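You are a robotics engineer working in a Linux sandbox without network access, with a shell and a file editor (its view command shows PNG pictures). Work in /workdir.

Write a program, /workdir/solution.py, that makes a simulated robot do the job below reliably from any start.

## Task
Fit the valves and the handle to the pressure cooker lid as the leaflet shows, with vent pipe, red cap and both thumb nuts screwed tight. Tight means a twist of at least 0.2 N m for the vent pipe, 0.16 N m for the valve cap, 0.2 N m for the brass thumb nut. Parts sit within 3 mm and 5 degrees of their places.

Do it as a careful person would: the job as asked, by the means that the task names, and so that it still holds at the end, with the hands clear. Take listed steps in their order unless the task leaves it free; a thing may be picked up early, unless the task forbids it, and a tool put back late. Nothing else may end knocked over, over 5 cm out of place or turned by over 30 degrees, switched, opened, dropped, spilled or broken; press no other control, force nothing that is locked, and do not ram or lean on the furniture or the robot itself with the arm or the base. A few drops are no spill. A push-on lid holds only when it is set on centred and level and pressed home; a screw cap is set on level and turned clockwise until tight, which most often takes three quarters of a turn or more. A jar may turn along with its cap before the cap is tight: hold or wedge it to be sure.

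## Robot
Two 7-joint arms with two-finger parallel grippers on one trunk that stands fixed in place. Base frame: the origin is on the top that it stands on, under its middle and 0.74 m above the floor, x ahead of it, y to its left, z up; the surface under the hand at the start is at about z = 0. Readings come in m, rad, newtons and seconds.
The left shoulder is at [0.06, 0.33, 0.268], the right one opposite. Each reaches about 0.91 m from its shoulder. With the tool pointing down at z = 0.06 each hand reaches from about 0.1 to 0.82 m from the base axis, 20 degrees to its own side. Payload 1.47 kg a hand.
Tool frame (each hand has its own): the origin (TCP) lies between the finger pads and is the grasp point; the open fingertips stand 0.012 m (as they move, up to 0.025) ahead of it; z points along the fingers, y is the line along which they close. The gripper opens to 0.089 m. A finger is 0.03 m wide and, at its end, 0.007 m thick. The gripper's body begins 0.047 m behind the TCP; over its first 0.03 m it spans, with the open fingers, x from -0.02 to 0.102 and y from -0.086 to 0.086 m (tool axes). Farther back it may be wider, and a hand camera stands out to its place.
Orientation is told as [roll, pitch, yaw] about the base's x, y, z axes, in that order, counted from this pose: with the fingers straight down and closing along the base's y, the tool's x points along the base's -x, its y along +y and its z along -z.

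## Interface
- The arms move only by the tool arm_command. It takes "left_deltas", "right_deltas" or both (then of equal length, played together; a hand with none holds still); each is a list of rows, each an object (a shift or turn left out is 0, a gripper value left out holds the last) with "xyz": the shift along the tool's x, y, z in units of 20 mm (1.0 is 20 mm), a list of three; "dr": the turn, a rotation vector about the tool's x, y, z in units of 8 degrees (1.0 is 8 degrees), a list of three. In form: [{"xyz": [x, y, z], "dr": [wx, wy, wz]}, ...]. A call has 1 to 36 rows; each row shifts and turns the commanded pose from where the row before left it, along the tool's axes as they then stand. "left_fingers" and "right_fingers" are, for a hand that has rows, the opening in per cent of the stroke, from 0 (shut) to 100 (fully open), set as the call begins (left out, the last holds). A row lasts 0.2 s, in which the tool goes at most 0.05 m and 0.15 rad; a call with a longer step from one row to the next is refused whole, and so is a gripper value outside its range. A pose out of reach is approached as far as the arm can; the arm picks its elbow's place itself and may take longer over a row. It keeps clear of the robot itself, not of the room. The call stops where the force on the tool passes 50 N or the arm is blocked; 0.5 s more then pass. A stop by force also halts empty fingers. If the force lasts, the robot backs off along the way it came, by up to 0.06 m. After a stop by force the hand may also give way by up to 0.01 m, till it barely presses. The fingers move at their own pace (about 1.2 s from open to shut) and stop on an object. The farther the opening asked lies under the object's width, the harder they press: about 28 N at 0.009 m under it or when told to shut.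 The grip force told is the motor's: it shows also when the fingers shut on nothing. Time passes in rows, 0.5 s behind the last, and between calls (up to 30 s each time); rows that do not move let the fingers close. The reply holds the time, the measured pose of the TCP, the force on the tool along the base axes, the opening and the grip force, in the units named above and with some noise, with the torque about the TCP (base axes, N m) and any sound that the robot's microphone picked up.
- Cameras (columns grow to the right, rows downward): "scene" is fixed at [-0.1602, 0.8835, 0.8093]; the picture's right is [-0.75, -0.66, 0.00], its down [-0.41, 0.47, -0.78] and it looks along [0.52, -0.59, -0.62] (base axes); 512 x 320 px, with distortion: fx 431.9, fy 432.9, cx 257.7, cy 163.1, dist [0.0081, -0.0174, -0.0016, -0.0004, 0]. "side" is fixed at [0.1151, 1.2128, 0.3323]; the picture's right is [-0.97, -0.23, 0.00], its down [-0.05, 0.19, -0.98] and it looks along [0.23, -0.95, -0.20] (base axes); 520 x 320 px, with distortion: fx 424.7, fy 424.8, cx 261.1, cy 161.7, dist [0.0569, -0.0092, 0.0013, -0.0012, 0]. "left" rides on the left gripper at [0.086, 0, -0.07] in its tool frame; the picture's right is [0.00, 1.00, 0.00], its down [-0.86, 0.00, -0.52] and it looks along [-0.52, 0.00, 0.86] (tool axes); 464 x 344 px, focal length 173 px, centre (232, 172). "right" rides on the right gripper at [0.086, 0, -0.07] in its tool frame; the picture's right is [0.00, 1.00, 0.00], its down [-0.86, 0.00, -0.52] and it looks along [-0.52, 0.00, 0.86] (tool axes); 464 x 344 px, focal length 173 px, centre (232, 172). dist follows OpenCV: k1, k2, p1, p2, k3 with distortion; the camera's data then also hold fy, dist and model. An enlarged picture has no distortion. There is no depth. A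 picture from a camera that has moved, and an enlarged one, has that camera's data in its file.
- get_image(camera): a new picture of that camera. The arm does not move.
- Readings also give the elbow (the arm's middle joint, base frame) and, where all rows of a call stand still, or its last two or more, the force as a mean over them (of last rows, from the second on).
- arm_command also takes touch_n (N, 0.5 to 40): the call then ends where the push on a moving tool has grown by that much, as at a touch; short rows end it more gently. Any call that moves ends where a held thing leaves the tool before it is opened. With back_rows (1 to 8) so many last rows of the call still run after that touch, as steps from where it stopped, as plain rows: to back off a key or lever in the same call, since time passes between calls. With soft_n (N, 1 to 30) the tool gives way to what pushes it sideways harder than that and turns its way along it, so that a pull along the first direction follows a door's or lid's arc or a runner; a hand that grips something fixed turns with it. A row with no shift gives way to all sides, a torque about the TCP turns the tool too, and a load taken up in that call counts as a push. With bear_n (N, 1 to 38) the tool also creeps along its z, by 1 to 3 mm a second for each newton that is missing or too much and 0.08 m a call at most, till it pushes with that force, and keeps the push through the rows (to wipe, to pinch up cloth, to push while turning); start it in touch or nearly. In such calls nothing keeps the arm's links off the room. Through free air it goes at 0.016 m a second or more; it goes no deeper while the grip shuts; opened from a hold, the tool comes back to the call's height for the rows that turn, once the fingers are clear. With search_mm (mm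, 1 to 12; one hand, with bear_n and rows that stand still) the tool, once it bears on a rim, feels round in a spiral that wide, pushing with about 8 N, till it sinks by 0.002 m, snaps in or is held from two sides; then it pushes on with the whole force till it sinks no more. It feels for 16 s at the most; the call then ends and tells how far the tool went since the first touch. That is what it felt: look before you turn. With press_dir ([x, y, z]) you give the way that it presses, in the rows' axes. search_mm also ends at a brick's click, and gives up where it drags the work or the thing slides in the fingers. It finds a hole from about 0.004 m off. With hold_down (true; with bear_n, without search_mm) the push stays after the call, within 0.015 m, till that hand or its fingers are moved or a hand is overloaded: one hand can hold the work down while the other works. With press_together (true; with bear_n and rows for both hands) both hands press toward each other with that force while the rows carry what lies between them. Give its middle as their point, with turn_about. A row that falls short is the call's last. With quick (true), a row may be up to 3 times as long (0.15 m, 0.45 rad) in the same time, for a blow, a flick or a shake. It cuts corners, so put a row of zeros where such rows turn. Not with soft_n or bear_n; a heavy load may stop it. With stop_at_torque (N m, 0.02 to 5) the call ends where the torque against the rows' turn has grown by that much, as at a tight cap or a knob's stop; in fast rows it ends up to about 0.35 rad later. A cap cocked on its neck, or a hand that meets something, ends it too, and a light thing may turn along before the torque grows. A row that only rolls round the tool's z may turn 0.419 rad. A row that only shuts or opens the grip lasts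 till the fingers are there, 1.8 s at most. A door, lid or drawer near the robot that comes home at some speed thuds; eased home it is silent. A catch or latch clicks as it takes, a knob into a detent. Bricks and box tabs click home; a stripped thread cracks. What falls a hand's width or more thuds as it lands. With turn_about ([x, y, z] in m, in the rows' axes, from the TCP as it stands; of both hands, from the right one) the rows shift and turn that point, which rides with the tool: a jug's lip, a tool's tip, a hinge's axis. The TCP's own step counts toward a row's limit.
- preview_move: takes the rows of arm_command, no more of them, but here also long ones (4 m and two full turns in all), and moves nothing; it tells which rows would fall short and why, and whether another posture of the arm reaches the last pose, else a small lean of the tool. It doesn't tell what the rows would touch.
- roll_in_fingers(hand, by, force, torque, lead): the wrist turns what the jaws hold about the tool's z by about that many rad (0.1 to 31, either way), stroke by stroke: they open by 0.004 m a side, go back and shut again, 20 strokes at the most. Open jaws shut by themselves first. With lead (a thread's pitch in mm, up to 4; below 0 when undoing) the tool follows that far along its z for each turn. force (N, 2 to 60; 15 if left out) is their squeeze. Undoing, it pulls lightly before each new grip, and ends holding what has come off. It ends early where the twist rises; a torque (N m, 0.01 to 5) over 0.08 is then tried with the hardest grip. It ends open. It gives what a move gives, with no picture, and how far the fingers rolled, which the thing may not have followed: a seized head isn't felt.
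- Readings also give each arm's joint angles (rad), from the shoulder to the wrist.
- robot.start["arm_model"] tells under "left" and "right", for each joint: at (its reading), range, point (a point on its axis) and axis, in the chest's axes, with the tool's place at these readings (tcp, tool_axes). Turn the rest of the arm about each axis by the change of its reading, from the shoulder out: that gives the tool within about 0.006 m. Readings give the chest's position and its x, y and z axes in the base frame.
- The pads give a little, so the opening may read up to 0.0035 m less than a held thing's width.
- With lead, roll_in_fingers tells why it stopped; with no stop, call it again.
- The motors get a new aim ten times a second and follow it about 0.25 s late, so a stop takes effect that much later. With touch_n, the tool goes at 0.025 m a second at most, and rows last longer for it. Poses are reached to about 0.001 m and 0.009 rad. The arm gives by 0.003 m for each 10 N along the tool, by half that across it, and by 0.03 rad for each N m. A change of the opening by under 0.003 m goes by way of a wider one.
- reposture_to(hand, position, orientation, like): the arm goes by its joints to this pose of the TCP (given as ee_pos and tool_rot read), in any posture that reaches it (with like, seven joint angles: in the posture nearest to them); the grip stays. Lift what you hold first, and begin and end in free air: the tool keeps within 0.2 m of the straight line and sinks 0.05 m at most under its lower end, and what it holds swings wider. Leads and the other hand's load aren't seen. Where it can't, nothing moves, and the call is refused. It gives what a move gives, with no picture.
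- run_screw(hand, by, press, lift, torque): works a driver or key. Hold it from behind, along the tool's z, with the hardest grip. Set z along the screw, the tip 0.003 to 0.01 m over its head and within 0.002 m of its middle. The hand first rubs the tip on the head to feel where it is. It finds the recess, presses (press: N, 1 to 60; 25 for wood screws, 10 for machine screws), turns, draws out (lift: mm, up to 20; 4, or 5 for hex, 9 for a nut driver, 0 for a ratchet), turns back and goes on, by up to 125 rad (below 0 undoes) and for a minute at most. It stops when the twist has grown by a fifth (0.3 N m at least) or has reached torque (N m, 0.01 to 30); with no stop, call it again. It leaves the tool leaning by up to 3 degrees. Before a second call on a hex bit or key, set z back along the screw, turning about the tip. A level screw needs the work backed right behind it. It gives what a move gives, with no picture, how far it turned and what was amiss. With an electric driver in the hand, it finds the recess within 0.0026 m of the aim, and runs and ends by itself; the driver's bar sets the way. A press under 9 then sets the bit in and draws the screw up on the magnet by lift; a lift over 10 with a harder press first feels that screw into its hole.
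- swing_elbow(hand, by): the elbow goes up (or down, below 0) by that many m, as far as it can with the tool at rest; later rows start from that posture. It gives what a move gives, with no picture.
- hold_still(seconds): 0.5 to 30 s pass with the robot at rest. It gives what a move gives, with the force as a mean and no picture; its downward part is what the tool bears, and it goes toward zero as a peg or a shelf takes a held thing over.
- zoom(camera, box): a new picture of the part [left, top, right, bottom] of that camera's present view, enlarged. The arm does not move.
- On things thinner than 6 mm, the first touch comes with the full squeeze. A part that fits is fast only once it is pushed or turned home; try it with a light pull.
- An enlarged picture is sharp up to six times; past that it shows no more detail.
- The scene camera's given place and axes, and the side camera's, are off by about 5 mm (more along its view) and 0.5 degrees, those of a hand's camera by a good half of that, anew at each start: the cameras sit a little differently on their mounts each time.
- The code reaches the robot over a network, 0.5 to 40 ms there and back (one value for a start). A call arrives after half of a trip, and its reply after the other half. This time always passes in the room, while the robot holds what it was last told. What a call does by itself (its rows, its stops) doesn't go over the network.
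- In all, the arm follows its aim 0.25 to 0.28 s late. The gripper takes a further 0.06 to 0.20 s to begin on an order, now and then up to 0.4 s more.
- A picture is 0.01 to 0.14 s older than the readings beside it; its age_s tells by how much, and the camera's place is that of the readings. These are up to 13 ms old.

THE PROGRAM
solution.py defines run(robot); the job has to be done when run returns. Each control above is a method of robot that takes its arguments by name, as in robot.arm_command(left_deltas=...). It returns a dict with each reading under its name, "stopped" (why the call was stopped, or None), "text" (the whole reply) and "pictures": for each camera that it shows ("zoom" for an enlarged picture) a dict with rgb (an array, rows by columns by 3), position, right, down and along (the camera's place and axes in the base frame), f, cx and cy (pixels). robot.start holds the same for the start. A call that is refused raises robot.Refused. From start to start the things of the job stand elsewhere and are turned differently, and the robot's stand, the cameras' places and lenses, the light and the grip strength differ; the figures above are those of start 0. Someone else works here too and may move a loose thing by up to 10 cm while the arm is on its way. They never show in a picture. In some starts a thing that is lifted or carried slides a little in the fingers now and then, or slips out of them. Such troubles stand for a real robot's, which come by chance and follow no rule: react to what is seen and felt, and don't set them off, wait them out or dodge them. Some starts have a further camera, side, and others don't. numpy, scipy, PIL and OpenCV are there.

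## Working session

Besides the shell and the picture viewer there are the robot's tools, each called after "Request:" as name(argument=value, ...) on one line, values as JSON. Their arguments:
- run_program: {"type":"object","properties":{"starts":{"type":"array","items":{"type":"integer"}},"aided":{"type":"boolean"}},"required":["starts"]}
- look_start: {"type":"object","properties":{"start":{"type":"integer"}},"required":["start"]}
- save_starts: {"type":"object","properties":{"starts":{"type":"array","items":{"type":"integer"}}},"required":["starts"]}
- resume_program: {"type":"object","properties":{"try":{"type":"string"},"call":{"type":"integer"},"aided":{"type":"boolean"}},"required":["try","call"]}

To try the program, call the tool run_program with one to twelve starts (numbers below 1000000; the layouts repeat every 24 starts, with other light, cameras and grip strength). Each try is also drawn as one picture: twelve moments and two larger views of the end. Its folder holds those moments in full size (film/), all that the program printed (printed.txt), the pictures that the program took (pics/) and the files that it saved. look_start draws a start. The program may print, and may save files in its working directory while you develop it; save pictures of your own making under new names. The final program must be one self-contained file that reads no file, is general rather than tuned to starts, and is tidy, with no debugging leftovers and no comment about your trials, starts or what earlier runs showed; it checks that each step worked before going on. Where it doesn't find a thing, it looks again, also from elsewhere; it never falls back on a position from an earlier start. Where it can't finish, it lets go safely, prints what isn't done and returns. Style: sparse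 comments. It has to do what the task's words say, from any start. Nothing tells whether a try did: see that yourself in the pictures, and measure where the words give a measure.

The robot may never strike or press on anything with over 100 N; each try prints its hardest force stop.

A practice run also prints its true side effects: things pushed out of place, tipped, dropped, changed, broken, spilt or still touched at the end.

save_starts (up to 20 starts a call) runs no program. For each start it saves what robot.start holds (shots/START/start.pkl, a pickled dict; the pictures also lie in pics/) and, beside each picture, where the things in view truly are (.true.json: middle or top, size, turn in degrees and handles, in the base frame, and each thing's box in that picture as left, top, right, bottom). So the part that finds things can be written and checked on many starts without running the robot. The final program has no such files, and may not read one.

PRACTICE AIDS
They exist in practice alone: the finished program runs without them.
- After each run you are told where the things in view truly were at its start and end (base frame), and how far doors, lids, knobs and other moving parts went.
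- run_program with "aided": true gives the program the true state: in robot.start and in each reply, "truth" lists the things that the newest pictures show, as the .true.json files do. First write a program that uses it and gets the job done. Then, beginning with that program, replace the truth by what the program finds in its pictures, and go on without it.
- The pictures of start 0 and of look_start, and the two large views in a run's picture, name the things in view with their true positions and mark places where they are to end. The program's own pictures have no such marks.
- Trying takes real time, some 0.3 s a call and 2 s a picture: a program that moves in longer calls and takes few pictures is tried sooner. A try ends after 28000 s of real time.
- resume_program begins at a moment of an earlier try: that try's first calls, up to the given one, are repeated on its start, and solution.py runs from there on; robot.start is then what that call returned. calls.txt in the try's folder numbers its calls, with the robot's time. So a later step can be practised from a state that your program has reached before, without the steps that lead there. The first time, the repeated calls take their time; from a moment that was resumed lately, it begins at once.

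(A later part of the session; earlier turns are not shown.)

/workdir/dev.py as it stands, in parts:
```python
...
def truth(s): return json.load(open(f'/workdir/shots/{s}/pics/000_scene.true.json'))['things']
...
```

```bash
cd /workdir; cat src/g_arm.py src/h_grasp.py src/i_sight.py
```

```text
# ---------------------------------------------------------------- an arm

Course = namedtuple("Course", "cost arm poses postures")


class Arm:
    def __init__(self, robot, side, room, readings):
        self.robot, self.side, self.room, self.readings = robot, side, room, readings
        chest = Pose(readings["chest position"], np.array(readings["chest axes"]).T)
        self.chain = Chain(readings["arm_model"][side], chest)
        self.other = None
        self.mount, self.calibrated = Pose(), False
        self.wood, self.grey = wood_and_grey(View(readings["pictures"][side]))
        self.load = None  # a Thing whose pose is in the tool frame
        self.bias = np.zeros(3)  # the camera's place tells the tool's a little better than its own reading
        self.moving = False

    def call(self, control, **arguments):
        reply = getattr(self.robot, control)(**arguments)
        self.readings.update(reply)
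        self.moving = control not in ("hold_still", "zoom", "get_image")
        note(self, control, arguments, reply)
        return reply

    @property
    def pose(self):
        R = Rotation.from_euler("xyz", self.readings[self.side + "_tool_rot"]).as_matrix()
        return Pose(self.readings[self.side + "_ee_pos"] + self.bias, R @ TOOL_DOWN)

    @property
    def q(self):
        return np.array(self.readings[self.side + "_joint angles"])

    @property
    def width(self):
        return self.readings[self.side + "_gripper_width"]

    def command(self, rows, **options):
        return self.call("arm_command", **{self.side + "_deltas": rows}, **options)

    def move(self, goal, step=0.02, **options):
        """Goes in a straight line; tells why it stopped short, if it did."""
        start = self.pose
        shift, spin = goal.p - start.p, turn_of(start.R.T @ goal.R)
        count = int(np.clip(np.ceil(max(np.linalg.norm(shift) / step, np.linalg.norm(spin) / 0.1)), 1, 36))
        rows = [{"xyz": ((start.R @ turn(spin * k / count)).T @ shift / count / 0.02).tolist(),
                 "dr": (spin / count / np.radians(8)).tolist()} for k in range(count)]
        return self.command(rows, **options)["stopped"]

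    def settle(self, goal, point=(0, 0, 0), within=0.5 * MM, tries=4):
        """Corrects until a point of the tool, seen from above, is where goal has it."""
        points = np.atleast_2d(point)
        for attempt in range(tries):
            error = self.pose(points) - goal(points)
            if np.linalg.norm(error[:, :2], axis=1).max() < within and np.abs(error[:, 2]).max() < 1.2 * MM:
                return
            gain = 1 if attempt == 0 else 0.7
            now = self.pose
            self.move(Pose(now.p + gain * (goal.p - now.p), turn(gain * turn_of(goal.R @ now.R.T)) @ now.R))

    def fingers(self, width):
        self.command([{}], **{self.side + "_fingers": float(np.clip(100 * width / STROKE, 0, 100))})

    def rest(self):
        if self.moving:
            self.call("hold_still", seconds=0.5)

    def look(self, at=None, radius=0.0):
        """A picture from the hand, enlarged round a point if one is given."""
        self.rest()
        if at is None:
            return self.view_of(self.call("get_image", camera=self.side)["pictures"][self.side])
        x, y, z = (self.pose @ HAND_CAMERA @ self.mount).inverse()(at)
        z = max(z, 0.02)
        half = np.array([1.35, 1]) * np.clip(173 * radius * np.linalg.norm([x, y, z]) / z ** 2, 29, 171)
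        middle = np.clip([232 + 173 * x / z, 172 + 173 * y / z], half, [464, 344] - half)
        box = np.r_[middle - half, middle + half].round().astype(int).tolist()
        return self.view_of(self.call("zoom", camera=self.side, box=box)["pictures"]["zoom"])

    def view_of(self, picture):
        view, width = View(picture, self.mount), round(self.width, 3)
        view.tool, view.wood, view.grey = view.told @ HAND_CAMERA.inverse(), self.wood, self.grey
        self.bias = self.bias + view.tool.p - self.pose.p
        hand = np.vstack([finger_balls(width), hand_balls(width)[10:]])
        hand[:, 3] += 1.5 * MM if self.calibrated else 5 * MM
        rest = np.vstack([*self.chain.links(self.q)[1:], self.other.balls(), MAST, self.chain.column,
                          self.other.chain.column])
        view.blind = view.cover(np.vstack([placed(self.pose, hand), rest]))
        return view

    def balls(self, q=None, width=None):
        pose, upper, fore = self.chain.links(self.q if q is None else q)
        width = round(self.width if width is None else width, 3)
        return np.vstack([upper, fore, placed(pose, hand_balls(width)), placed(pose, finger_balls(width)[::4])])

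    def room_for_hand(self, pose, width, skip=()):
        """Spare clearance of the hand alone at a pose."""
        hand, fingers = (placed(pose, f(round(width, 3))) for f in (hand_balls, finger_balls))
        both = np.vstack([hand, fingers])
        fixed = np.vstack([MAST, self.chain.column, self.other.chain.column])
        return min(self.room.gap_to_things(fingers, skip), self.room.gap_to_things(hand, skip) - 0.004,
                   self.room.gap_to_leaflet(both) - 0.012, self.room.gap_to_walls(both), ball_gap(both, fixed) - 0.003)

    def room_for_links(self, q):
        """Spare clearance of the links from all but the other arm's moving links."""
        pose, upper, fore = self.chain.links(q)
        links = np.vstack([upper[3:], fore])
        hand = placed(pose, hand_balls(0.05))
        return min(self.room.gap_to_walls(links), self.room.gap_to_leaflet(links) - 0.02,
                   (links[:, 2] - links[:, 3]).min() - 0.1,
                   ball_gap(links, np.vstack([MAST, self.other.chain.column])) - 0.005,
                   ball_gap(fore[6:], self.chain.column), ball_gap(hand, np.vstack([upper, fore[:6]])))

    def room_in_transit(self, q, others):
        pose = self.chain.forward(q)[0]
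        tips = placed(pose, finger_balls(round(self.width, 3))[::4])
        if self.load:
            tips = np.vstack([tips, np.c_[(pose @ self.load.pose)(self.load.shape.corners),
                                          np.zeros(len(self.load.shape.corners))]])
        gap = min(self.room_for_links(q), self.room_for_hand(pose, self.width), self.room.gap_to_things(tips) - 0.02,
                  self.room.gap_to_leaflet(tips) - 0.03,
                  ball_gap(tips, np.vstack([MAST, self.chain.column, self.other.chain.column])) - 0.005)
        return gap if others is None else min(gap, ball_gap(self.balls(q), others) - 0.02)

    def postures(self, poses):
        """Joints for poses that follow each other in short straight moves, and what they cost; or None."""
        for swivel in 0, 0.5, -0.5:
            q, found, gap = None, [], 1.0
            for pose in poses:
                q = self.chain.inverse(pose, q, swivel)
                if q is None or abs(q[6]) > 2.65 or (found and np.abs(q - found[-1]).max() > 1.8):
                    return None
                found.append(q)
                gap = min(gap, self.room_for_links(q))
                if gap < 0:
                    break
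            else:
                q = np.array(found)
                cost = (0.08 * (q[:, 6] ** 2).max() + 3 * max(0, q[:, 3].max() - 2.6) + 2 * max(0, 0.7 - q[:, 3].min())
                        + 10 * max(0, 0.05 - gap) + abs(swivel))
                return found, cost
        return None

    def best(self, options, width=STROKE, skip=(), shut=None):
        """The cheapest course among options of (cost, poses), or None."""
        best = None
        for cost, poses in sorted(options, key=lambda option: option[0]):
            if best and cost >= best.cost:
                break
            if any(self.room_for_hand(pose, width, skip) < 0 for pose in poses[::-1]):
                continue
            if shut and self.room_for_hand(poses[-1], shut, skip) < 0:
                continue
            found = self.postures(poses)
            if found:
                cramped = sum(self.room_for_hand(poses[-1], width + more, skip) < 0 for more in (0.008, 0.02))
                crowding = 0.02 - ball_gap(self.balls(found[0][-1]), self.other.chain.turret)
                cost += found[1] + 0.25 * cramped + 30 * max(0, crowding)
                if best is None or cost < best.cost:
                    best = Course(cost, self, poses, found[0])
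        return best

    @staticmethod
    def between(a, b):
        return np.linspace(a, b, 2 + int(np.abs((b - a) * [1, 1, 1, 1, 0.6, 0.6, 0.3]).max() / 0.04))

    def posture_at(self, azimuth, radius, height):
        spot = self.chain.shoulder * [1, 1, 0] + about_z(azimuth) @ [radius, 0, height]
        return self.chain.inverse(tool_pose(spot, azimuth + np.pi))

    def route(self, goal, others=None):
        """Postures that lead to goal in clear joint moves."""
        start = self.q
        floor = min(0, self.room_in_transit(start, others), self.room_in_transit(goal, others)) - 0.002

        def clear(*path):
            steps = np.vstack([self.between(a, b) for a, b in zip(path, path[1:])])
            return all(self.room_in_transit(q, others) >= floor for q in np.vstack([steps[3::7], steps]))

        def raised(q, height):
            pose = self.chain.forward(q)[0]
            inward = unit((self.chain.shoulder - pose.p) * [1, 1, 0])
            for pull in 0, 0.05, 0.1:
                higher = self.chain.inverse(pose.shifted(UP * max(0, height - pose.p[2]) + pull * inward), q)
                if higher is not None:
                    return higher
            return q

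        if clear(start, goal):
            return [goal]
        trees = [[start]], [[goal]]
        for height in 0.17, 0.25, 0.34, 0.42:
            a, b = raised(start, height), raised(goal, height)
            for path in [a, goal], [b, goal], [a, b, goal]:
                if clear(start, *path):
                    return path
            for tree, q in zip(trees, (a, b)):
                tree += [tree[0] + [q]] * clear(tree[0][0], q)
        random = np.random.default_rng(0)
        for _ in range(400):
            via = self.posture_at(0, random.uniform(0.2, 0.55), random.uniform(0.12, 0.45))
            if via is None:
                continue
            via[[0, 2, 6]] = (start + random.random(7) * (goal - start) + random.normal(0, 0.5, 7))[[0, 2, 6]]
            if np.abs(via).max() > 2.9 or self.room_in_transit(via, others) < 0:
                continue
            links = []
            for tree in trees:
                nearest = sorted(tree, key=lambda path: np.abs(path[-1] - via)[:6].sum() + 0.5 * len(path))[:3]
                links.append(next((path for path in nearest if clear(path[-1], via)), None))
                if links[-1]:
                    tree.append(links[-1] + [via])
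            if all(links):
                return links[0][1:] + [via] + links[1][::-1]
        raise Failed(f"no clear way for the {self.side} arm")

    def follow(self, path, last=None):
        for goal in path:
            start = self.q
            if np.abs(goal - start).max() < 0.004:
                continue
            trace = np.array([self.chain.forward(q)[0].p for q in np.linspace(start, goal, 9)])
            legs = int(np.ceil(np.linalg.norm(np.diff(trace, axis=0), axis=1).sum() / 0.35 + 1e-6))
            for k, q in enumerate(np.linspace(start, goal, legs + 1)[1:], 1):
                pose = last if last and goal is path[-1] and k == legs else self.chain.forward(q)[0]
                turns = Rotation.from_matrix(pose.R @ TOOL_DOWN).as_euler("xyz")
                try:
                    reply = self.call("reposture_to", hand=self.side, position=pose.p.tolist(),
                                      orientation=turns.tolist(), like=q.tolist())
                except self.robot.Refused as refusal:
                    raise Failed(f"the {self.side} arm can't go there: {refusal}")
                if reply["stopped"]:
                    raise Failed(reply["stopped"])

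    def travel(self, course):
        """Goes to the beginning of a course through free air, with the other arm out of the way of it all."""
        path = self.route(course.postures[0])
        swept = [q for a, b in zip([self.q] + path, path) for q in self.between(a, b)[::2]]
        try:
            self.other.make_way(np.vstack([self.balls(q) for q in swept + course.postures]))
        except Failed:
            self.other.make_way(np.vstack([self.balls(q) for q in course.postures]))
            path = self.route(course.postures[0], self.other.balls())
        self.follow(path, course.poses[0])

    def make_way(self, balls):
        if ball_gap(self.balls(), balls) > 0.045:
            return
        rated = []
        for azimuth in np.sign(self.chain.shoulder[1]) * np.radians(np.arange(-60, 151, 15)):
            for radius, height in (0.3, 0.36), (0.42, 0.36), (0.3, 0.2), (0.42, 0.2), (0.2, 0.25), (0.22, 0.42):
                q = self.posture_at(azimuth, radius, height)
                if q is not None:
                    q[6] = np.clip(self.q[6], -1.6, 1.6)
                    gap = ball_gap(self.balls(q), balls)
                    if gap > 0.01 and self.room_in_transit(q, None) > 0.005:
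                        rated.append((min(gap, 0.15) - 0.02 * np.abs(q - self.q).max(), q))
        for _, q in sorted(rated, key=lambda r: -r[0])[:5]:
            try:
                return self.follow(self.route(q, self.other.balls()))
            except Failed:
                continue
        if ball_gap(self.balls(), balls) < 0.005:
            raise Failed(f"the {self.side} arm can't make way")



# ---------------------------------------------------------------- ways to hold and to put down

Grip = namedtuple("Grip", "radius foot top tips")  # the band that the pads hold; heights for the fingertips
GRIPS = {kind: Grip(r * MM, foot * MM, top * MM, np.array(tips) * MM) for kind, (r, foot, top, tips) in {
    "washer": (12.9, 0, 4, [-1.5, 0.8]),
    "vent pipe": (13.3, 0, 14, [2.5, 7]),
    "plunger": (6.4, 11.5, 21, [13]),
    "cap": (13.8, 0, 26, [8, 14]),
    "handle": (11.2, 39, 49, [32]),
    "nut": (12.7, 0, 15, [4, 8]),
    "weight": (16, 0, 19, [5, 11])}.items()}
HOVER = 0.07
YAWS = np.radians(np.arange(0, 360, 15))


def opening(kind, spare=0.016):
    return 2 * GRIPS[kind].radius + spare


def lying(kind):
    """A round part on its side, its top toward +x."""
    R = about_y(np.pi / 2)
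    return Pose(-UP * SHAPES[kind].lowest(R), R)


def rest_after(kind, slant):
    """How a part comes to rest when it is put down from a hold at that angle to its axis."""
    if abs(slant) < np.radians(60):
        return Pose()
    return lying(kind)


def slanted_hold(thing, R, slant, level):
    """The TCP, in the part's frame, that gives the pads most to hold while their corners clear the table."""
    grip, tip = GRIPS[thing.kind], fingertip(opening(thing.kind, 0))
    across, height = (a.ravel() for a in np.meshgrid(np.arange(-12, 13) * MM,
                                                     np.arange(grip.foot - 0.02, grip.top + 0.02, 0.5 * MM)))
    edge = height[:, None] * UP - across[:, None] * R[:, 0]
    corners = edge[:, None] + np.outer([-0.015, 0.015], R[:, 0])
    down = -UP if abs(slant) < np.radians(60) else unit(R[:, 2] * [1, 1, 0])
    depth = 0 if abs(slant) < np.radians(60) else thing.shape.radius
    clear = np.minimum(thing.pose(corners)[..., 2] - level, depth - corners @ down).min(1) > 0.9 * MM
    x, _, z = np.moveaxis((np.linspace(grip.foot, grip.top, 40)[:, None] * UP - edge[:, None]) @ R, -1, 0)
    held = ((np.abs(x) < 0.0145) & (z < -0.5 * MM) & (z > -0.03)).mean(1) * (grip.top - grip.foot) * clear
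    best = np.argmax(held - 0.02 * np.abs(across))
    return edge[best] - tip * R[:, 2] if held[best] > min(3.5 * MM, 0.6 * (grip.top - grip.foot)) else None


def holds(thing, level, slants):
    """Options of (cost, [pose above, pose round the part]) for taking hold of it."""
    grip, tip = GRIPS[thing.kind], fingertip(opening(thing.kind, 0))
    frame = thing.pose
    if thing.kind != "handle" and abs(frame.axis[2]) < 0.999:
        y = unit(np.cross(UP, frame.axis))
        frame = Pose(frame.p, np.c_[np.cross(y, frame.axis), y, frame.axis])
    thing = Thing(thing.kind, frame)
    for spin in (0, np.pi) if thing.kind == "handle" else YAWS:
        for slant in np.radians(slants):
            R = about_z(spin) @ about_y(slant) @ TOOL_DOWN
            _, sideways, forward = (frame.R @ R)[2]
            if forward > -np.cos(np.radians(52)) or abs(sideways) > (0.05 if slant else 0.4):
                continue
            points = [UP * (h + tip) for h in grip.tips] if slant == 0 else [slanted_hold(thing, R, slant, level)]
            for rank, point in enumerate(points):
                if point is not None:
                    pose = frame @ Pose(point, R)
                    yield 0.6 * rank + abs(slant) + 2 * abs(sideways), [pose.shifted(UP * HOVER), pose]


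def placings(load, rest, yaws=YAWS, above=HOVER):
    """Options for bringing what is held to the pose rest, turned about the upright by any of yaws."""
    for yaw in yaws:
        pose = Pose(rest.p, about_z(yaw) @ rest.R) @ load.pose.inverse()
        yield 0, [pose.shifted(UP * above), pose]


# ---------------------------------------------------------------- measuring with a hand's camera

def viewpoints(point, spot, yaws=YAWS):
    """Options that put a point at a given spot of the tool's frame."""
    return [(0, [Pose(point - R @ spot, R)]) for R in (tool_pose(point, yaw).R for yaw in yaws)]


def calibration_courses(arm, shape, pose):
    top = pose(UP * shape.height)
    outward = heading(top - arm.chain.shoulder) + np.pi
    courses = []
    for side, spots in [(-1, [(0, 0.08, 0.08), (0, 0, 0.16)]), (0, [(0.08, 0, 0.1), (0, 0, 0.06)]),
                        (1, [(0, 0, 0.06), (0, -0.08, 0.08)])]:
        for spot in spots:
            options = [(abs(d) + 5 * more, viewpoints(top, np.array(spot) + UP * more, [outward + 2 * side + d])[0][1])
                       for d in (0, -0.3, 0.3, -0.6, 0.6) for more in (0, 0.04, 0.08)]
            course = arm.best([(cost, [poses[0].shifted(-0.025 * UP), poses[0]]) for cost, poses in options])
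            if course:
                courses.append(Course(course.cost, arm, course.poses[1:], course.postures[1:]))
    yaws = np.array([heading(course.poses[0].R[:, 0]) for course in courses])
    return courses if len(courses) >= 5 and abs(np.exp(1j * yaws).mean()) < 0.6 else None


def calibrate(arm, courses, shape, pose, height):
    """Finds how the camera sits on the hand from views of one upright thing; returns that thing's pose."""
    shots = []

    def solution(x):
        return Pose(x[:3], turn(x[3:6])), pose.shifted([*x[6:], 0])

    def errors(x):
        mount, mark = solution(x)
        seen = np.array([(told @ mount).inverse()(mark(UP * height)) for told, _ in shots])
        misses = seen[:, :2] / seen[:, 2:] - [ray for _, ray in shots]
        return np.r_[misses.ravel() / 0.0006, x[:3] / (6 * MM), x[3:6] / 0.012]

    for course in courses:
        arm.travel(course)
        view = arm.look(pose(shape.middle), 0.02 + shape.reach)
        seen, support = locate(view, shape, pose, 0.018)
        seen = refine([view], shape, seen, RESTING + [0, 0, 3 * MM, 0, 0, 0], reaches=(3, 2, 2))
        trace("cal", view, (shape, seen), support=support, d=(seen.p - pose.p) * 1000)
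        if support > 0.45:
            ray = view.pose.inverse()(seen(UP * height))
            shots.append((view.told, ray[:2] / ray[2]))
    if len(shots) < 5:
        raise Failed("the mark for the camera is not where it was")
    fit = least_squares(errors, np.zeros(8), x_scale=0.001)
    trace("calibrated", x=fit.x * 1000, miss=fit.fun[:-6])
    if np.abs(fit.fun[:-6]).max() > 4:
        raise Failed("the views of the mark for the camera disagree")
    arm.mount, mark = solution(fit.x)
    arm.calibrated = True
    return mark


def in_hand(arm, view, fresh=False):
    """Measures how the load sits in the fingers; tells how well the picture bears that out."""
    load, tool = arm.load, view.tool
    view.blind[:] = 0
    believed = tool @ load.pose
    seen = refine([view], load.shape, believed, np.array([2 * MM, 2 * MM, 0, 0, 0, 0.01]), tool.R)
    support = view.support(load.shape, seen)
    slack = np.array([3 * MM, 0.5 * MM, 3 * MM, 0.005, 0.1, 0.005])
    free = tool.inverse() @ refine([view], load.shape, seen, slack, tool.R)
    moved = tool.inverse() @ seen
    trace("in hand", view, (load.shape, seen), support=support, p=moved.p * 1000, d=(moved.p - load.pose.p) * 1000, free=(free.p - moved.p) * 1000, tilt=np.degrees(turn_of(free.R @ load.pose.R.T)))
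    load.pose = moved
    return support
```

```bash
cd /workdir; cat src/j_find.py src/k_job.py; cat x1.py x3.py; cat dev.py
```

```text
# ---------------------------------------------------------------- finding loose things

COLOUR = {"washer": "red", "cap": "red", "nut": "brass", "plunger": "brass",
          "vent pipe": "plain", "weight": "plain", "handle": "plain"}
LOOSE = np.array([5 * MM, 5 * MM, 4 * MM, 0.1, 0.1, 0.1])
Spot = namedtuple("Spot", "colour middle radius")


def disc(radius):
    size = 2 * max(1, round(radius)) + 1
    return cv2.getStructuringElement(cv2.MORPH_ELLIPSE, (size, size))


def grown(mask, radius):
    return cv2.distanceTransform((mask == 0).astype(np.uint8), cv2.DIST_L2, 3) <= radius


def opened(mask, radius):
    return grown(~grown(mask == 0, radius), radius)


def colours(view, room):
    """Masks of the pixels of each colour, and of the lid."""
    c, lid = chroma(view.rgb), view.silhouette(LID.pieces, room.lid)
    scale = view.f[0] / max(view.pose.p[2], 0.05)
    inner = ~grown(~lid, 0.006 * scale)
    red, yellow = np.moveaxis(c - np.where(inner[..., None], view.grey + 0.1, view.wood), -1, 0)
    plain = c[..., 0] < 0.55 * view.wood[0] + 0.45 * view.grey[0]
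    light = view.smooth[..., 1]
    step = max(1, int(0.004 * scale))
    around = cv2.medianBlur(np.clip(light[::step, ::step] * 45, 0, 255).astype(np.uint8), 15) / 45
    dark = light < cv2.resize(around, tuple(view.size)) - 0.45
    gleam = (view.rgb[..., :2].min(2) > 240) & ~lid
    masks = {"red": (red > 0.25) & (yellow < 0.12), "brass": (yellow > 0.36) | gleam}
    masks["plain"] = np.where(grown(lid, 0.003 * scale), dark & inner & (red < 0.1) & (yellow < 0.2), plain)
    return masks, lid


class Search:
    """Which parts of the table have been looked over, and what stood out there."""
    CELL = 0.0025

    def __init__(self, room, near, radius):
        self.room = room
        x, y = np.meshgrid(np.arange(-0.35, 1.05, self.CELL), np.arange(-1.1, 1.1, self.CELL), indexing="ij")
        self.points = np.dstack([x, y, np.full_like(x, 0.012)])
        self.points[np.linalg.norm((self.points - room.lid.p)[..., :2], axis=2) < 0.135, 2] += LID.height
        self.seen = np.zeros(x.shape)
        self.coarse = self.points[::8, ::8].reshape(-1, 3)
        away = np.linalg.norm((self.coarse - near)[:, :2], axis=1)
        self.weight = (0.05 + (away < radius) + np.exp(-away / radius)) * room.on_table(self.coarse)
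        self.weight *= LEAFLET.distance(room.leaflet.inverse()(self.coarse)) > 0

    def prospect(self, camera, balls):
        """How much a camera would add to what has been seen of each place."""
        x, y, z = camera.inverse()(self.coarse).T
        ray = self.coarse - camera.p
        distance = np.linalg.norm(ray, axis=1)
        gain = self.weight * np.maximum(0, np.clip(0.45 / distance, 0, 1) ** 2 - 1.3 * self.seen[::8, ::8].ravel())
        gain *= (np.abs(x) < 1.2 * z) & (y > -0.9 * z) & (y < 0.1 * z) & (ray[:, 2] < -0.55 * distance)
        some, centres = gain > 0, balls[:, :3] - camera.p
        along = np.clip(unit(ray[some]) @ centres.T, 0, distance[some, None])
        gain[some] *= ((centres ** 2).sum(1) - along ** 2 > (balls[:, 3] + 0.01) ** 2).all(1)
        return gain

    def next_course(self, arms):
        """The way to the most telling wide view, or None if little is left to see."""
        rated = []
        for arm in arms:
            balls = np.vstack([MAST[:16], arm.chain.column, arm.other.chain.column, arm.other.balls()[::2]])
            for azimuth in np.radians(np.arange(-120, 121, 20)):
                for radius in 0.22, 0.34, 0.46, 0.58:
                    spot = arm.chain.shoulder * [1, 1, 0] + about_z(azimuth) @ [radius, 0, 0.24]
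                    for yaw in azimuth + np.radians([60, 100, 140, 180, 220, 260, 300]):
                        pose = tool_pose(spot, yaw)
                        gain = self.prospect(pose @ HAND_CAMERA, balls)
                        rated.append((gain.sum() / (2 + np.linalg.norm(arm.pose.p - spot)), arm, pose, gain))
        for merit, arm, pose, gain in sorted(rated, key=lambda r: -r[0]):
            course = merit > 0.1 and arm.best([(0, [pose])], arm.width)
            if course:
                self.weight[gain > 0] *= 0.4
                return course
        return None

    def spots(self, view):
        room, cells = self.room, 1 / self.CELL
        ray = self.points - view.pose.p
        distance = np.linalg.norm(ray, axis=2)
        uv = view.pixel(self.points)
        shown = view.shows(uv, 2) & (ray[..., 2] < -0.5 * distance) & (view.depth(self.points) > 0.4 * distance)
        masks, lid = colours(view, room)
        known = view.silhouette(LEAFLET.pieces, room.leaflet)
        for shape, pose in room.on_lid.values():
            known |= view.silhouette(shape.pieces, room.lid @ pose)

        def mapped(mask):
            return (view.sample(mask.astype(np.uint8), uv) > 0) & shown

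        lid, known = mapped(lid), grown(mapped(known), 0.006 * cells)
        masks = {colour: mapped(mask) for colour, mask in masks.items()}
        bulky = opened(masks["plain"] | ~shown | lid, 0.026 * cells) & ~lid
        wood = shown & ~lid & ~np.any(list(masks.values()), axis=0)
        free = shown & ~grown(bulky, 0.004 * cells) & ~known & room.on_table(self.points, -0.01)
        self.seen = np.maximum(self.seen, ~grown(~free, 0.008 * cells) * np.clip(0.45 / distance, 0, 1) ** 2)
        found = []
        for colour, mask in masks.items():
            mask = opened(mask & free, 1.5) if colour == "plain" else mask & free
            count, labels = cv2.connectedComponents(grown(mask, 0.004 * cells).astype(np.uint8))
            for k in range(1, count):
                points = self.points[mask & (labels == k)]
                ring = grown(labels == k, 0.008 * cells) & (labels != k)
                if len(points) >= 5 and (wood | lid)[ring].mean() > 0.45:
                    middle = (points.min(0) + points.max(0)) / 2
                    found.append(Spot(colour, middle, np.linalg.norm(points - middle, axis=1).max()))
        return found


def rests(kind):
    """Ways in which a part may lie about."""
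    if kind == "board":
        return [about_z(a) for a in np.radians(np.arange(0, 360, 5))]
    if kind == "handle":
        return [about_z(a) @ turn([roll, 0, 0]) for a in np.radians(np.arange(0, 180, 5))
                for roll in np.radians([0, 90, -90, 180])]
    tilts = {"washer": [30], "nut": [30, 90]}.get(kind, [25, 90])
    turns = [about_z(a) @ about_y(np.radians(tilt)) for tilt in tilts for a in YAWS[::1 if tilt == 90 else 3]]
    return [np.eye(3)] + [about_y(np.pi)] * (kind in ("cap", "plunger", "weight")) + turns


def rested(shape, R, spot):
    """The pose of a part that is turned by R, with its middle over a spot and its lowest point at that height."""
    middle = R @ shape.middle
    return Pose(spot - [middle[0], middle[1], shape.lowest(R)], R)


def features(view, masks, kind, pose):
    shape = SHAPES[kind]
    inside = view.silhouette(shape.pieces, pose)
    scale = view.f[0] / view.depth(pose(shape.middle))
    ring = grown(inside, 1.5 + 4 * MM * scale) & ~grown(inside, 1.5 + 1 * MM * scale) & (view.blind == 0)
    inside = inside & (view.blind == 0)
    if not ring.any() or not inside.any():
        return np.zeros(4)
    mask = masks[COLOUR[kind]]
    return np.array([view.support(shape, pose), mask[inside].mean(), mask[ring].mean(), inside.sum() / scale ** 2 * 1e6])


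def candidates(view, room, kind, near, within):
    shape, level = SHAPES[kind], room.level(near)
    guesses = []
    for R in rests(kind):
        height = level + (R @ shape.middle)[2] - shape.lowest(R)
        guesses.append(rested(shape, R, view.on_level(view.pixel(near), height) + UP * (level - height)))
    plain = slide(view, shape, guesses[:1], within, 1) if kind != "handle" else []
    return [refine([view], shape, guess, LOOSE, reaches=(5, 3, 2, 2))
            for guess in plain + slide(view, shape, guesses, within, 3)]


# ---------------------------------------------------------------- the job

# marks: what is looked at to aim; meets: the part's height where it first meets its place; rise: its height at the end
Step = namedtuple("Step", "name kind marks spot meets rise pitch")
STEPS = [Step(name, kind, marks, np.array([x, y]) * MM, meets * MM, rise * MM, pitch)
         for name, kind, marks, (x, y), meets, rise, pitch in [
    ("washer", "washer", ["stub"], (-50, 55), 10.9, 0, 0),
    ("vent pipe", "vent pipe", ["washer"], (-50, 55), 10.9, 4, 1.5),
    ("plunger", "plunger", ["seat"], (50, 55), 13.1, 1.6, 0),
    ("cap", "cap", ["seat"], (50, 55), 24.5, 0, 1.5),
    ("handle", "handle", ["vent pipe", "cap"], (0, -35), 23.5, 0, 0),
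    ("first thumb nut", "nut", ["stud 1"], (-85.5, -35), 23.5, 6, 1.0),
    ("second thumb nut", "nut", ["stud 2"], (85.5, -35), 23.5, 6, 1.0),
    ("weight", "weight", ["vent pipe"], (-50, 55), 43.3, 25, 0)]]


class Job:
    def __init__(self, robot):
        self.room, self.readings = Room(), dict(robot.start)
        self.arms = [Arm(robot, side, self.room, self.readings) for side in ("left", "right")]
        self.arms[0].other, self.arms[1].other = self.arms[::-1]

    def cheapest(self, options, **conditions):
        courses = [arm.best(options, **conditions) for arm in self.arms]
        return min((c for c in courses if c), key=lambda c: c.cost, default=None)

    def site(self, step, rise=None):
        return self.room.lid @ Pose([*step.spot, LID.height + (step.rise if rise is None else rise)])

    def mark(self, name):
        """One thing on the lid, in its own frame, with the others as cover; and its pose."""
        shape, pose = self.room.on_lid[name]
        members = [(s, pose.inverse() @ p) for s, p in self.room.on_lid.values()]
        return Assembly(members, [(shape, Pose())]), self.room.lid @ pose

    def find_lid(self):
        room = self.room
        course = self.cheapest(viewpoints(room.lid(UP * LID.height), np.array([-0.03, 0, 0.22])))
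        course.arm.travel(course)
        view = course.arm.look(room.lid(UP * LID.height), 0.19)
        lid, support = locate(view, LID, room.lid, 0.12)
        fittings = Assembly(list(room.on_lid.values()))
        guesses = slide(view, fittings, [Pose(lid.p, about_z(a)) for a in np.radians(np.arange(0, 360, 3))], 0.007)
        fits = [refine([view], fittings, guess, RESTING, reaches=(3, 2, 2)) for guess in guesses]
        room.lid = max(fits, key=lambda pose: view.support(fittings, pose))
        trace("lid", view, (LID, lid), (fittings, room.lid), rim=support, fit=[view.support(fittings, f) for f in fits], p=room.lid.p * 1000, yaw=np.degrees(heading(room.lid.R[:, 0])))

    def align_lid(self, sightings):
        """Sets the lid's pose from where named things on it were seen."""
        lid = self.room.lid
        believed = np.array([lid(self.room.on_lid[name][1].p) for name in sightings])
        seen = np.array([pose.p for pose in sightings.values()])
        R = about_z(heading(seen[-1] - seen[0]) - heading(believed[-1] - believed[0]))
        self.room.lid = Pose(R @ (lid.p - believed.mean(0)) + seen.mean(0), R @ lid.R)
        trace("align", d=(self.room.lid.p - lid.p) * 1000, turn=np.degrees(turn_of(R)[2]), p=self.room.lid.p * 1000, yaw=np.degrees(heading(self.room.lid.R[:, 0])))

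    def sight(self, arm, name, view=None):
        shape, pose = self.mark(name)
        view = view or arm.look(pose(shape.middle), 0.035)
        seen, support = locate(view, shape, pose, 0.012)
        trace("mark " + name, view, (shape, seen), support=support, d=(seen.p - pose.p) * 1000)
        if support < 0.4:
            raise Failed(f"the {name} is not where it was")
        return seen

    def prepare_camera(self, arm):
        if arm.calibrated:
            return
        for name in "seat", "stub":
            shape, pose = self.room.on_lid[name][0], self.mark(name)[1]
            courses = calibration_courses(arm, shape, pose)
            if courses:
                seen = calibrate(arm, courses, shape, pose, shape.height)
                self.align_lid({name: seen})
                other = "stub" if name == "seat" else "seat"
                course = arm.best(viewpoints(self.mark(other)[1].p, np.array([0.02, 0, 0.1])))
                if course:
                    arm.travel(course)
                    self.align_lid({name: seen, other: self.sight(arm, other)})
                return
        raise Failed("no calibration")

    def site_course(self, arm, step, load):
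        yaws = (0, np.pi) if step.kind == "handle" else YAWS
        options = list(placings(load, self.site(step, step.rise + 0.003), yaws, step.meets - step.rise + 0.027))
        return arm.best(options, opening(step.kind, 0.008), step.marks)

    def take(self, course, thing):
        arm, width = course.arm, opening(thing.kind)
        if arm.width > width + 0.003:
            arm.fingers(width)
        arm.travel(course)
        if abs(arm.width - width) > 0.003:
            arm.fingers(width)
        view = arm.look(thing.middle, thing.shape.reach + 0.012)
        seen, support = locate(view, thing.shape, thing.pose, 0.012)
        trace("take " + thing.kind, view, (thing.shape, seen), support=support, d=(seen.p - thing.pose.p) * 1000, p=seen(thing.shape.middle) * 1000)
        if support < 0.45:
            raise Failed(f"the {thing.kind} is not where it was")
        goal = seen @ thing.pose.inverse() @ course.poses[1]
        thing.pose = seen
        tips = goal([0, 0, fingertip(width)])
        above = goal.shifted(UP * max(0.004, seen(thing.shape.corners)[:, 2].max() + 0.004 - tips[2]))
        arm.move(above)
        arm.settle(above, within=0.8 * MM)
        if arm.move(goal, touch_n=4):
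            arm.move(course.poses[0])
            raise Failed(f"the fingers met something beside the {thing.kind}")
        arm.settle(goal, within=0.6 * MM)
        arm.fingers(0)
        pose = arm.pose.inverse() @ seen
        pose.p[1] = 0
        arm.load = Thing(thing.kind, pose)
        self.room.loose.remove(thing)
        in_hand(arm, arm.look(arm.pose(arm.load.middle), min(0.1, arm.load.shape.reach + 0.008)))
        arm.move(arm.pose.shifted(UP * HOVER))

    def set_on(self, arm, step):
        load = arm.load
        course = self.site_course(arm, step, load)
        arm.travel(course)
        if len(step.marks) > 1:
            self.align_lid({name: self.sight(arm, name) for name in step.marks})
            view = arm.look(arm.pose(load.middle), 0.1)
        else:
            view = arm.look((arm.pose(load.middle) + self.site(step, step.meets).p) / 2, 0.038)
            self.align_lid({step.marks[0]: self.sight(arm, step.marks[0], view)})
        in_hand(arm, view)
        site, now = self.site(step), arm.pose @ load.pose
        R = aligning(now.axis, UP) @ now.R
        if step.kind == "handle":
            R = site.R @ about_z(np.pi * (site.R[:, 0] @ now.R[:, 0] < 0))
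        goal = Pose(site.p, R) @ load.pose.inverse()
        above = goal.shifted(UP * (step.meets - step.rise + 0.002))
        points = load.pose([[-0.085, 0, 0], [0.085, 0, 0]] if step.kind == "handle" else [0, 0, 0])
        arm.move(above)
        arm.settle(above, points, 0.5 * MM, 5)
        self.report(arm, step, "above")
        arm.move(goal.shifted(-0.003 * UP), step=0.002, touch_n=3)
        self.report(arm, step, "down")
        arm.command([{}, {}], bear_n=10, search_mm=4)
        self.report(arm, step, "searched")
        return goal

    def report(self, arm, step, tag):
        trace(tag, part=(self.site(step, 0).inverse() @ arm.pose @ arm.load.pose).p * 1000, tcp=self.site(step, 0).inverse()(arm.pose.p) * 1000)

    def inspect(self, arm, step):
        shape = SHAPES[step.kind]
        view = arm.look(self.site(step)(shape.middle), shape.reach + 0.012)
        guesses = [self.site(step, step.rise + dz * MM) for dz in range(-6, 22, 2)]
        fits = [refine([view], shape, g, np.array([0.3 * MM, 0.3 * MM, 5 * MM, 0.02, 0.02, 0.02])) for g in guesses]
        seen = max(fits, key=lambda pose: view.support(shape, pose))
        trace("inspect", view, (shape, seen), support=view.support(shape, seen), p=self.site(step, 0).inverse()(seen.p) * 1000, tilt=np.degrees(angle_between(seen.axis, UP)))
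        return seen


KINDS={'fibre washer':'washer','pressure weight':'weight','valve plunger':'plunger','lid handle':'handle','vent pipe':'vent pipe','valve cap':'cap','brass thumb nut':'nut','valve parts board':'board'}
def run(robot):
    job=Job(robot); room=job.room
    for cam in ('scene','left','right'): room.map.add(View(robot.start['pictures'][cam]))
    room.read_map()
    for t in robot.start['truth']:
        if t['name'] in KINDS:
            room.loose.append(Thing(KINDS[t['name']],Pose([*t['centre'][:2],t['foot_top_z'][0]],about_z(np.radians(t['yaw'])))))
    try:
        job.find_lid()
        for arm in job.arms: job.prepare_camera(arm)
        for step in STEPS:
            print('=====',step.name, time.time()-DEV['t0'])
            thing=[t for t in room.loose if t.kind==step.kind][0]
            cs=[]
            for arm in job.arms:
                c=arm.best(holds(thing,0,[0]),opening(thing.kind),[thing],opening(thing.kind,0))
                if c:
                    d=job.site_course(arm,step,Thing(thing.kind,c.poses[1].inverse()@thing.pose))
                    if d: cs.append((c.cost+d.cost,c))
            c=min(cs,key=lambda x:x[0])[1]; arm=c.arm
            job.take(c,thing)
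            goal=job.set_on(arm,step)
            if step.pitch:
                for k in range(5):
                    r=arm.call('roll_in_fingers',hand=arm.side,by=31,force=15,torque=0.3,lead=step.pitch)
                    job.report(arm,step,'rolled')
                    if r['stopped'] or 'twist' in r['text']: break
            arm.fingers(opening(step.kind,0.012))
            arm.load=None
            arm.move(arm.pose.shifted(UP*0.07))
            seen=job.inspect(arm,step)
            room.on_lid[step.name]=(SHAPES[step.kind],Pose([*step.spot,LID.height+step.rise]))
    except Exception:
        traceback.print_exc(file=__import__('sys').stdout)


def run(robot):
    job=Job(robot); room=job.room; DATA=[]
    def keep(tag,v,**k): DATA.append(dict(tag=tag,rgb=v.rgb,told=(v.told.p,v.told.R),pose=(v.pose.p,v.pose.R),f=v.f,centre=v.centre,blind=v.blind,wood=v.wood,grey=v.grey,**k))
    try:
        for cam in ('scene','left','right'): room.map.add(View(robot.start['pictures'][cam]))
        print('map',room.read_map())
        job.find_lid()
        for arm in job.arms:
            try: job.prepare_camera(arm)
            except Failed as e: print('FAILED',arm.side,e)
        S=Search(room,room.lid.p,0.48); done=[]
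        for k in range(6):
            t0=time.time(); c=S.next_course(job.arms)
            if not c: break
            print('view',k,c.arm.side,c.poses[0].p,time.time()-t0, 'left', (S.weight*(S.seen[::8,::8].ravel()<0.4)).sum())
            arm=c.arm; arm.travel(c); v=arm.look(); keep('wide',v)
            for p in S.spots(v):
                if any(np.linalg.norm(p.middle-q.middle)<0.015 and p.radius<q.radius+0.01 for q in done): continue
                done.append(p); keep('zoom',arm.look(p.middle,p.radius+0.025),spot=tuple(p))
                if p.colour=='red' and p.radius>0.008: keep('board',arm.look(p.middle,0.15),spot=tuple(p))
    except Exception:
        traceback.print_exc(file=__import__('sys').stdout)
    pickle.dump(dict(views=DATA,lid=(room.lid.p,room.lid.R)),open('data.pkl','wb'))
    print('real',time.time()-DEV['t0'])
import glob,pickle,json,time,sys,os
for f in sorted(glob.glob('/workdir/src/*.py')): exec(compile(open(f).read(),f,'exec'))
def note(*a,**k): pass
def trace(*a,**k): pass
np.set_printoptions(suppress=True, precision=3, linewidth=170)
def truth(s): return json.load(open(f'/workdir/shots/{s}/pics/000_scene.true.json'))['things']
def start(s): return pickle.load(open(f'/workdir/shots/{s}/start.pkl','rb'))
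def dots(im,uv,c=(0,255,255),k=1,r=12):
    for u in uv:
        if np.abs(u).max()<3000: cv2.circle(im,tuple((((u+0.5)*k-0.5)*16).round().astype(int)),r,c,-1,cv2.LINE_AA,4)
def sheet(tiles,cols,name='m.png',scale=1):
    h=max(t.shape[0] for t in tiles); w=max(t.shape[1] for t in tiles); M=np.zeros((h*((len(tiles)+cols-1)//cols),w*cols,3),np.uint8)
    for k,t in enumerate(tiles):
        if t.ndim==2: t=np.dstack([t]*3)
        M[k//cols*h:k//cols*h+t.shape[0],k%cols*w:k%cols*w+t.shape[1]]=t
    if scale!=1: M=cv2.resize(M,None,fx=scale,fy=scale,interpolation=cv2.INTER_AREA)
    cv2.imwrite('/workdir/'+name,M[...,::-1])
KINDS={'fibre washer':'washer','pressure weight':'weight','valve plunger':'plunger','lid handle':'handle','vent pipe':'vent pipe','valve cap':'cap','brass thumb nut':'nut','valve parts board':'board'}
def true_things(tr):
    out=[]
    for t in tr:
        if t['name'] in KINDS:
            k=KINDS[t['name']]; R=about_z(np.radians(t['yaw']))@about_y(np.radians(t['tilt']))
            th=Thing(k,Pose([0,0,0],R)); th.pose=Pose(np.array(t['centre'])-R@th.shape.middle,R)
            th.pose.p[2]=t['foot_top_z'][0]-th.shape.lowest(R)
            out.append(th)
    return out
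def setup(s):
    st=start(s); room=Room(); rd=dict(st)
    arms=[Arm(None,h,room,rd) for h in ('left','right')]; arms[0].other,arms[1].other=arms[1],arms[0]
    for cam in ('scene','left','right'): room.map.add(View(st['pictures'][cam]))
    room.views=[a.view_of(st['pictures'][a.side]) for a in arms]
    room.read_map()
    T={t['name']:t for t in truth(s)}
    room.lid=Pose([*T['cooker lid']['centre'][:2],0],about_z(np.radians(T['cooker lid']['yaw'])))
    room.loose=true_things(truth(s))
    return room,arms
def pic(run,n):
    d=glob.glob(f'/workdir/runs/{run:03d}_*')[0]; calls=[int(l.split()[0]) for l in open(d+'/calls.txt') if l.split()[-1] in('zoom','get_image')]
    f=sorted([x for x in glob.glob(f'{d}/pics/*.png') if '/000_' not in x],key=lambda x:int(os.path.basename(x).split('_')[0]))[calls.index(n)]
    p=json.load(open(f[:-4]+'.json')); p={k:(np.array(v) if isinstance(v,list) else v) for k,v in p.items()}
    p['rgb']=cv2.imread(f)[...,::-1].copy(); return p
def views(run,s):
    d=pickle.load(open(f'/workdir/runs/{run:03d}_start{s}/data.pkl','rb')); out=[]
    for e in d['views']:
        R=e['pose'][1]
        v=View(dict(rgb=e['rgb'],f=e['f'][0],cx=e['centre'][0]+.5,cy=e['centre'][1]+.5,right=R[:,0],down=R[:,1],along=R[:,2],position=e['pose'][0]))
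        v.blind,v.wood,v.grey,v.tag,v.spot=e['blind'],e['wood'],e['grey'],e['tag'],e.get('spot'); out.append(v)
    return out,Pose(*d['lid'])

class Fake:
    class Refused(Exception): pass
    def __init__(s,arms): s.arms={a.side:a for a in arms}; s.n=0; s.len=0
    def reposture_to(s,hand,position,orientation,like):
        s.n+=1; s.len+=np.abs(np.array(like)-s.arms[hand].q).max()
        return {hand+'_joint angles':like,hand+'_ee_pos':np.array(position),hand+'_tool_rot':orientation,'stopped':None}
def fake(s):
    room,arms=setup(s); f=Fake(arms)
    for a in arms: a.robot=f; a.bias=np.zeros(3)
    return room,arms,f
```

View /workdir/start0/pics/000_scene.png

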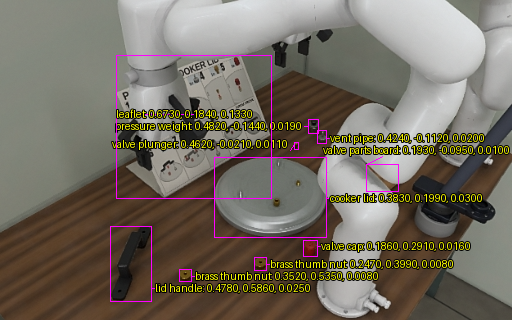

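```bash
cd /workdir; cat t2.py; python3 -c "
from dev import *
for t in truth(5): print({k:v for k,v in t.items() if k not in ('box',)})
"; tail -30 runs/012_start9/printed.txt | cut -c1-260; ls runs/012_start9 | head -30
```

```text
exec(open('/workdir/dev.py').read())
C=pickle.load(open('cand0.pkl','rb'))+pickle.load(open('cand1.pkl','rb'))
for kind in SHAPES:
    best={}
    for c in C:
        if c[2]==kind:
            cls='good' if 0<=c[3]<15 or (kind in('nut','washer') and c[3]>165) else 'pose' if c[3]>=0 else 'false'
            sc=c[4][0]+0.5*min(c[4][1],0.6)-0.5*c[4][2]
            k=(cls,c[0],c[1])
            if k not in best or sc>best[k][0]: best[k]=(sc,c)
    for cls,rev in (('good',1),('pose',-1),('false',-1)):
        L=sorted([v for k,v in best.items() if k[0]==cls],key=lambda x:rev*x[0])
        print(kind,cls,len(L),' | '.join(f"{c[0]}/{c[1]} {sc:.2f} {np.round(c[4][:3],2)} {c[3]:.0f}" for sc,c in L[:4]), 'median',np.round(np.median([x[0] for x in L]),2) if L else '')
{'name': 'cooker lid', 'centre': [0.346, 0.112, 0.03], 'size': [0.304, 0.304, 0.06], 'yaw': 37.0, 'tilt': 0, 'foot_top_z': [0.0, 0.06]}
{'name': 'fibre washer', 'centre': [0.143, -0.115, 0.018], 'size': [0.026, 0.026, 0.004], 'yaw': -139.0, 'tilt': 0, 'foot_top_z': [0.016, 0.02]}
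{'name': 'pressure weight', 'centre': [0.225, -0.092, 0.019], 'size': [0.032, 0.032, 0.037], 'yaw': -167.0, 'tilt': 0, 'foot_top_z': [0.0, 0.037]}
{'name': 'valve plunger', 'centre': [0.262, -0.131, 0.011], 'size': [0.013, 0.013, 0.022], 'yaw': 112.0, 'tilt': 0, 'foot_top_z': [0.0, 0.023]}
{'name': 'lid handle', 'centre': [0.591, 0.345, 0.025], 'size': [0.208, 0.03, 0.05], 'yaw': -72.0, 'tilt': 0, 'foot_top_z': [0.0, 0.05]}
{'name': 'vent pipe', 'centre': [0.088, 0.048, 0.02], 'size': [0.027, 0.027, 0.039], 'yaw': 153.0, 'tilt': 0, 'foot_top_z': [0.0, 0.039]}
{'name': 'valve cap', 'centre': [0.024, -0.212, 0.014], 'size': [0.028, 0.028, 0.031], 'yaw': -49.0, 'tilt': 88, 'foot_top_z': [-0.001, 0.028]}
{'name': 'brass thumb nut', 'centre': [0.556, 0.208, 0.008], 'size': [0.026, 0.025, 0.015], 'yaw': -102.0, 'tilt': 0, 'foot_top_z': [0.0, 0.015]}
{'name': 'brass thumb nut', 'centre': [0.171, 0.325, 0.008], 'size': [0.026, 0.025, 0.015], 'yaw': 125.0, 'tilt': 0, 'foot_top_z': [0.0, 0.015]}
{'name': 'leaflet', 'centre': [0.637, -0.031, 0.133], 'size': [0.42, 0.193, 0.265], 'yaw': -135.0, 'tilt': 0, 'foot_top_z': [0.0, 0.265]}
{'name': 'valve parts board', 'centre': [0.091, -0.123, 0.01], 'size': [0.15, 0.11, 0.02], 'yaw': -139.0, 'tilt': 0, 'foot_top_z': [0.0, 0.02]}
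   [238] t=811 l roll_in_fingers {'by': 31, 'force': 15, 'torque': 0.3, 'lead': 1.0} p=[385.2  -64.92  72.15] w=37.8 F=[0.3, -0.4, -0.1] M=[0.01, 0.01, -0.02] fingers rolled: 19.024 strokes: 7
 [238] rolled part=[-0.94  0.71  6.47] tcp=[-0.1  -0.03 35.65]
   [239] t=872 l roll_in_fingers {'by': 31, 'force': 15, 'torque': 0.3, 'lead': 1.0} p=[385.5  -64.42  70.45] w=37.8 F=[-0.1, -0.1, -0.7] M=[-0.03, 0.01, -0.01] fingers rolled: 15.708 strokes: 6
 [239] rolled part=[-0.62  0.33  4.77] tcp=[ 0.07 -0.59 33.95]
   [240] t=906 l roll_in_fingers {'by': 31, 'force': 15, 'torque': 0.3, 'lead': 1.0} p=[384.8  -63.72  69.55] w=38.0 F=[0.3, 0.1, -0.1] M=[-0.04, -0.02, 0.0] fingers rolled: 3.194 strokes: 4 stopped: the twist at the wrist rose to the torque asked for
 [240] rolled part=[ 0.51 -0.7   3.86] tcp=[ 1.06 -0.53 33.05]
   [241] t=907 l arm_command {'left_fingers': 42.022471910112365} p=[384.8  -63.72  69.55] w=38.0 F=[0.2, 0.7, -0.1] M=[0.01, -0.05, 0.04]
   [242] t=909 l arm_command {} p=[385.8  -62.92 139.95] w=38.0 F=[0.5, -0.3, -1.1] M=[0.0, -0.01, 0.02]
 [244] inspect support=0.67 p=[0.24 0.13 8.03] tilt=1.4
===== weight 1094.6245338916779
   [248] t=918 r arm_command {'right_fingers': 53.932584269662925} p=[ 632.28 -211.29   99.68] w=48.0 F=[-0.7, 0.0, -0.3] M=[0.01, -0.02, -0.02]
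 [250] take weight support=0.85 d=[ 0.21 -0.21  0.  ] p=[ 633.21 -211.21   18.65]
   [251] t=920 r arm_command {} p=[ 633.49 -211.03   63.75] w=48.0 F=[1.8, -0.2, 0.3] M=[0.01, -0.04, 0.01]
   [252] t=922 r arm_command {'touch_n': 4} p=[ 632.89 -211.03   29.95] w=48.0 F=[-0.5, -0.4, -0.6] M=[-0.05, -0.03, -0.01]
   [253] t=923 r arm_command {'right_fingers': 0.0} p=[ 632.89 -211.33   30.15] w=31.6 F=[0.4, 0.7, 0.7] M=[-0.04, 0.02, -0.01]
 [255] in hand support=0.78 p=[ 1.07 -0.22 30.15] d=[ 0.91 -0.22  0.  ] free=[-0.94 -0.08  0.47] tilt=[ 0.1  -0.66  0.  ]
   [256] t=927 r arm_command {} p=[ 634.16 -210.15  100.24] w=31.6 F=[-1.4, -0.2, -1.5] M=[-0.02, 0.02, 0.02]
 [259] mark vent pipe support=0.81 d=[-6.02 -0.85  0.  ]
 [259] align d=[-6.02 -0.85  0.  ] turn=0.0 p=[ 410.   -152.78   -0.  ] yaw=131.81
 [259] in hand support=0.63 p=[ 0.97 -0.21 30.15] d=[-0.1   0.01  0.  ] free=[-1.6  -0.06  0.42] tilt=[ 0.07 -1.93  0.  ]
   [260] t=931 r arm_command {} p=[ 400.71 -226.82  110.96] w=31.6 F=[-0.5, 0.5, -0.8] M=[-0.03, -0.04, 0.01]
   [261] t=932 r arm_command {} p=[ 401.71 -227.52  112.86] w=31.6 F=[-0.3, -1.0, -1.4] M=[0.0, 0.02, -0.02]
 [261] above part=[-0.21 -0.36 46.22] tcp=[-0.18  1.   76.36]
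   [262] t=935 r arm_command {'touch_n': 3} p=[ 401.81 -228.02   92.56] w=31.6 F=[-0.1, -0.3, -1.0] M=[0.0, -0.04, -0.01] stopped in row 13 (right hand): the force on the tool changed by as much as was asked; the commanded pose now lies on the row's line, as f
 [262] down part=[-0.4  -0.01 25.92] tcp=[-0.62  1.26 56.06]
   [263] t=941 r arm_command {'bear_n': 10, 'search_mm': 4} p=[ 402.91 -226.52   91.76] w=31.3 F=[-0.1, 0.2, 0.7] M=[-0.02, -0.02, -0.01] the right tool went since the first touch: [0.0007, 0.0016, -0.0006] stopped in row 2 (right hand): it sank and bears agai
 [263] searched part=[ 0.01 -1.28 25.1 ] tcp=[-0.23 -0.56 55.26]
   [264] t=942 r arm_command {'right_fingers': 49.43820224719101} p=[ 402.91 -226.52   91.76] w=43.4 F=[-1.0, -0.3, -0.3] M=[0.01, -0.04, -0.01]
   [265] t=943 r arm_command {} p=[ 403.11 -225.82  161.46] w=43.4 F=[-0.1, -0.1, -0.8] M=[0.01, -0.02, -0.01]
 [267] inspect support=0.86 p=[ 0.27  0.35 25.26] tilt=1.28
calls.txt
film
film.png
fit_0004_000.jpg
fit_0012_001.jpg
fit_0015_002.jpg
fit_0018_003.jpg
fit_0021_004.jpg
fit_0024_005.jpg
fit_0027_006.jpg
fit_0030_007.jpg
fit_0038_008.jpg
fit_0041_009.jpg
fit_0044_010.jpg
fit_0047_011.jpg
fit_0050_012.jpg
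fit_0053_013.jpg
fit_0056_014.jpg
fit_0060_015.jpg
fit_0067_016.jpg
fit_0071_017.jpg
fit_0071_018.jpg
fit_0078_019.jpg
fit_0082_020.jpg
fit_0089_021.jpg
fit_0093_022.jpg
fit_0093_023.jpg
fit_0102_024.jpg
fit_0106_025.jpg
fit_0111_026.jpg
```

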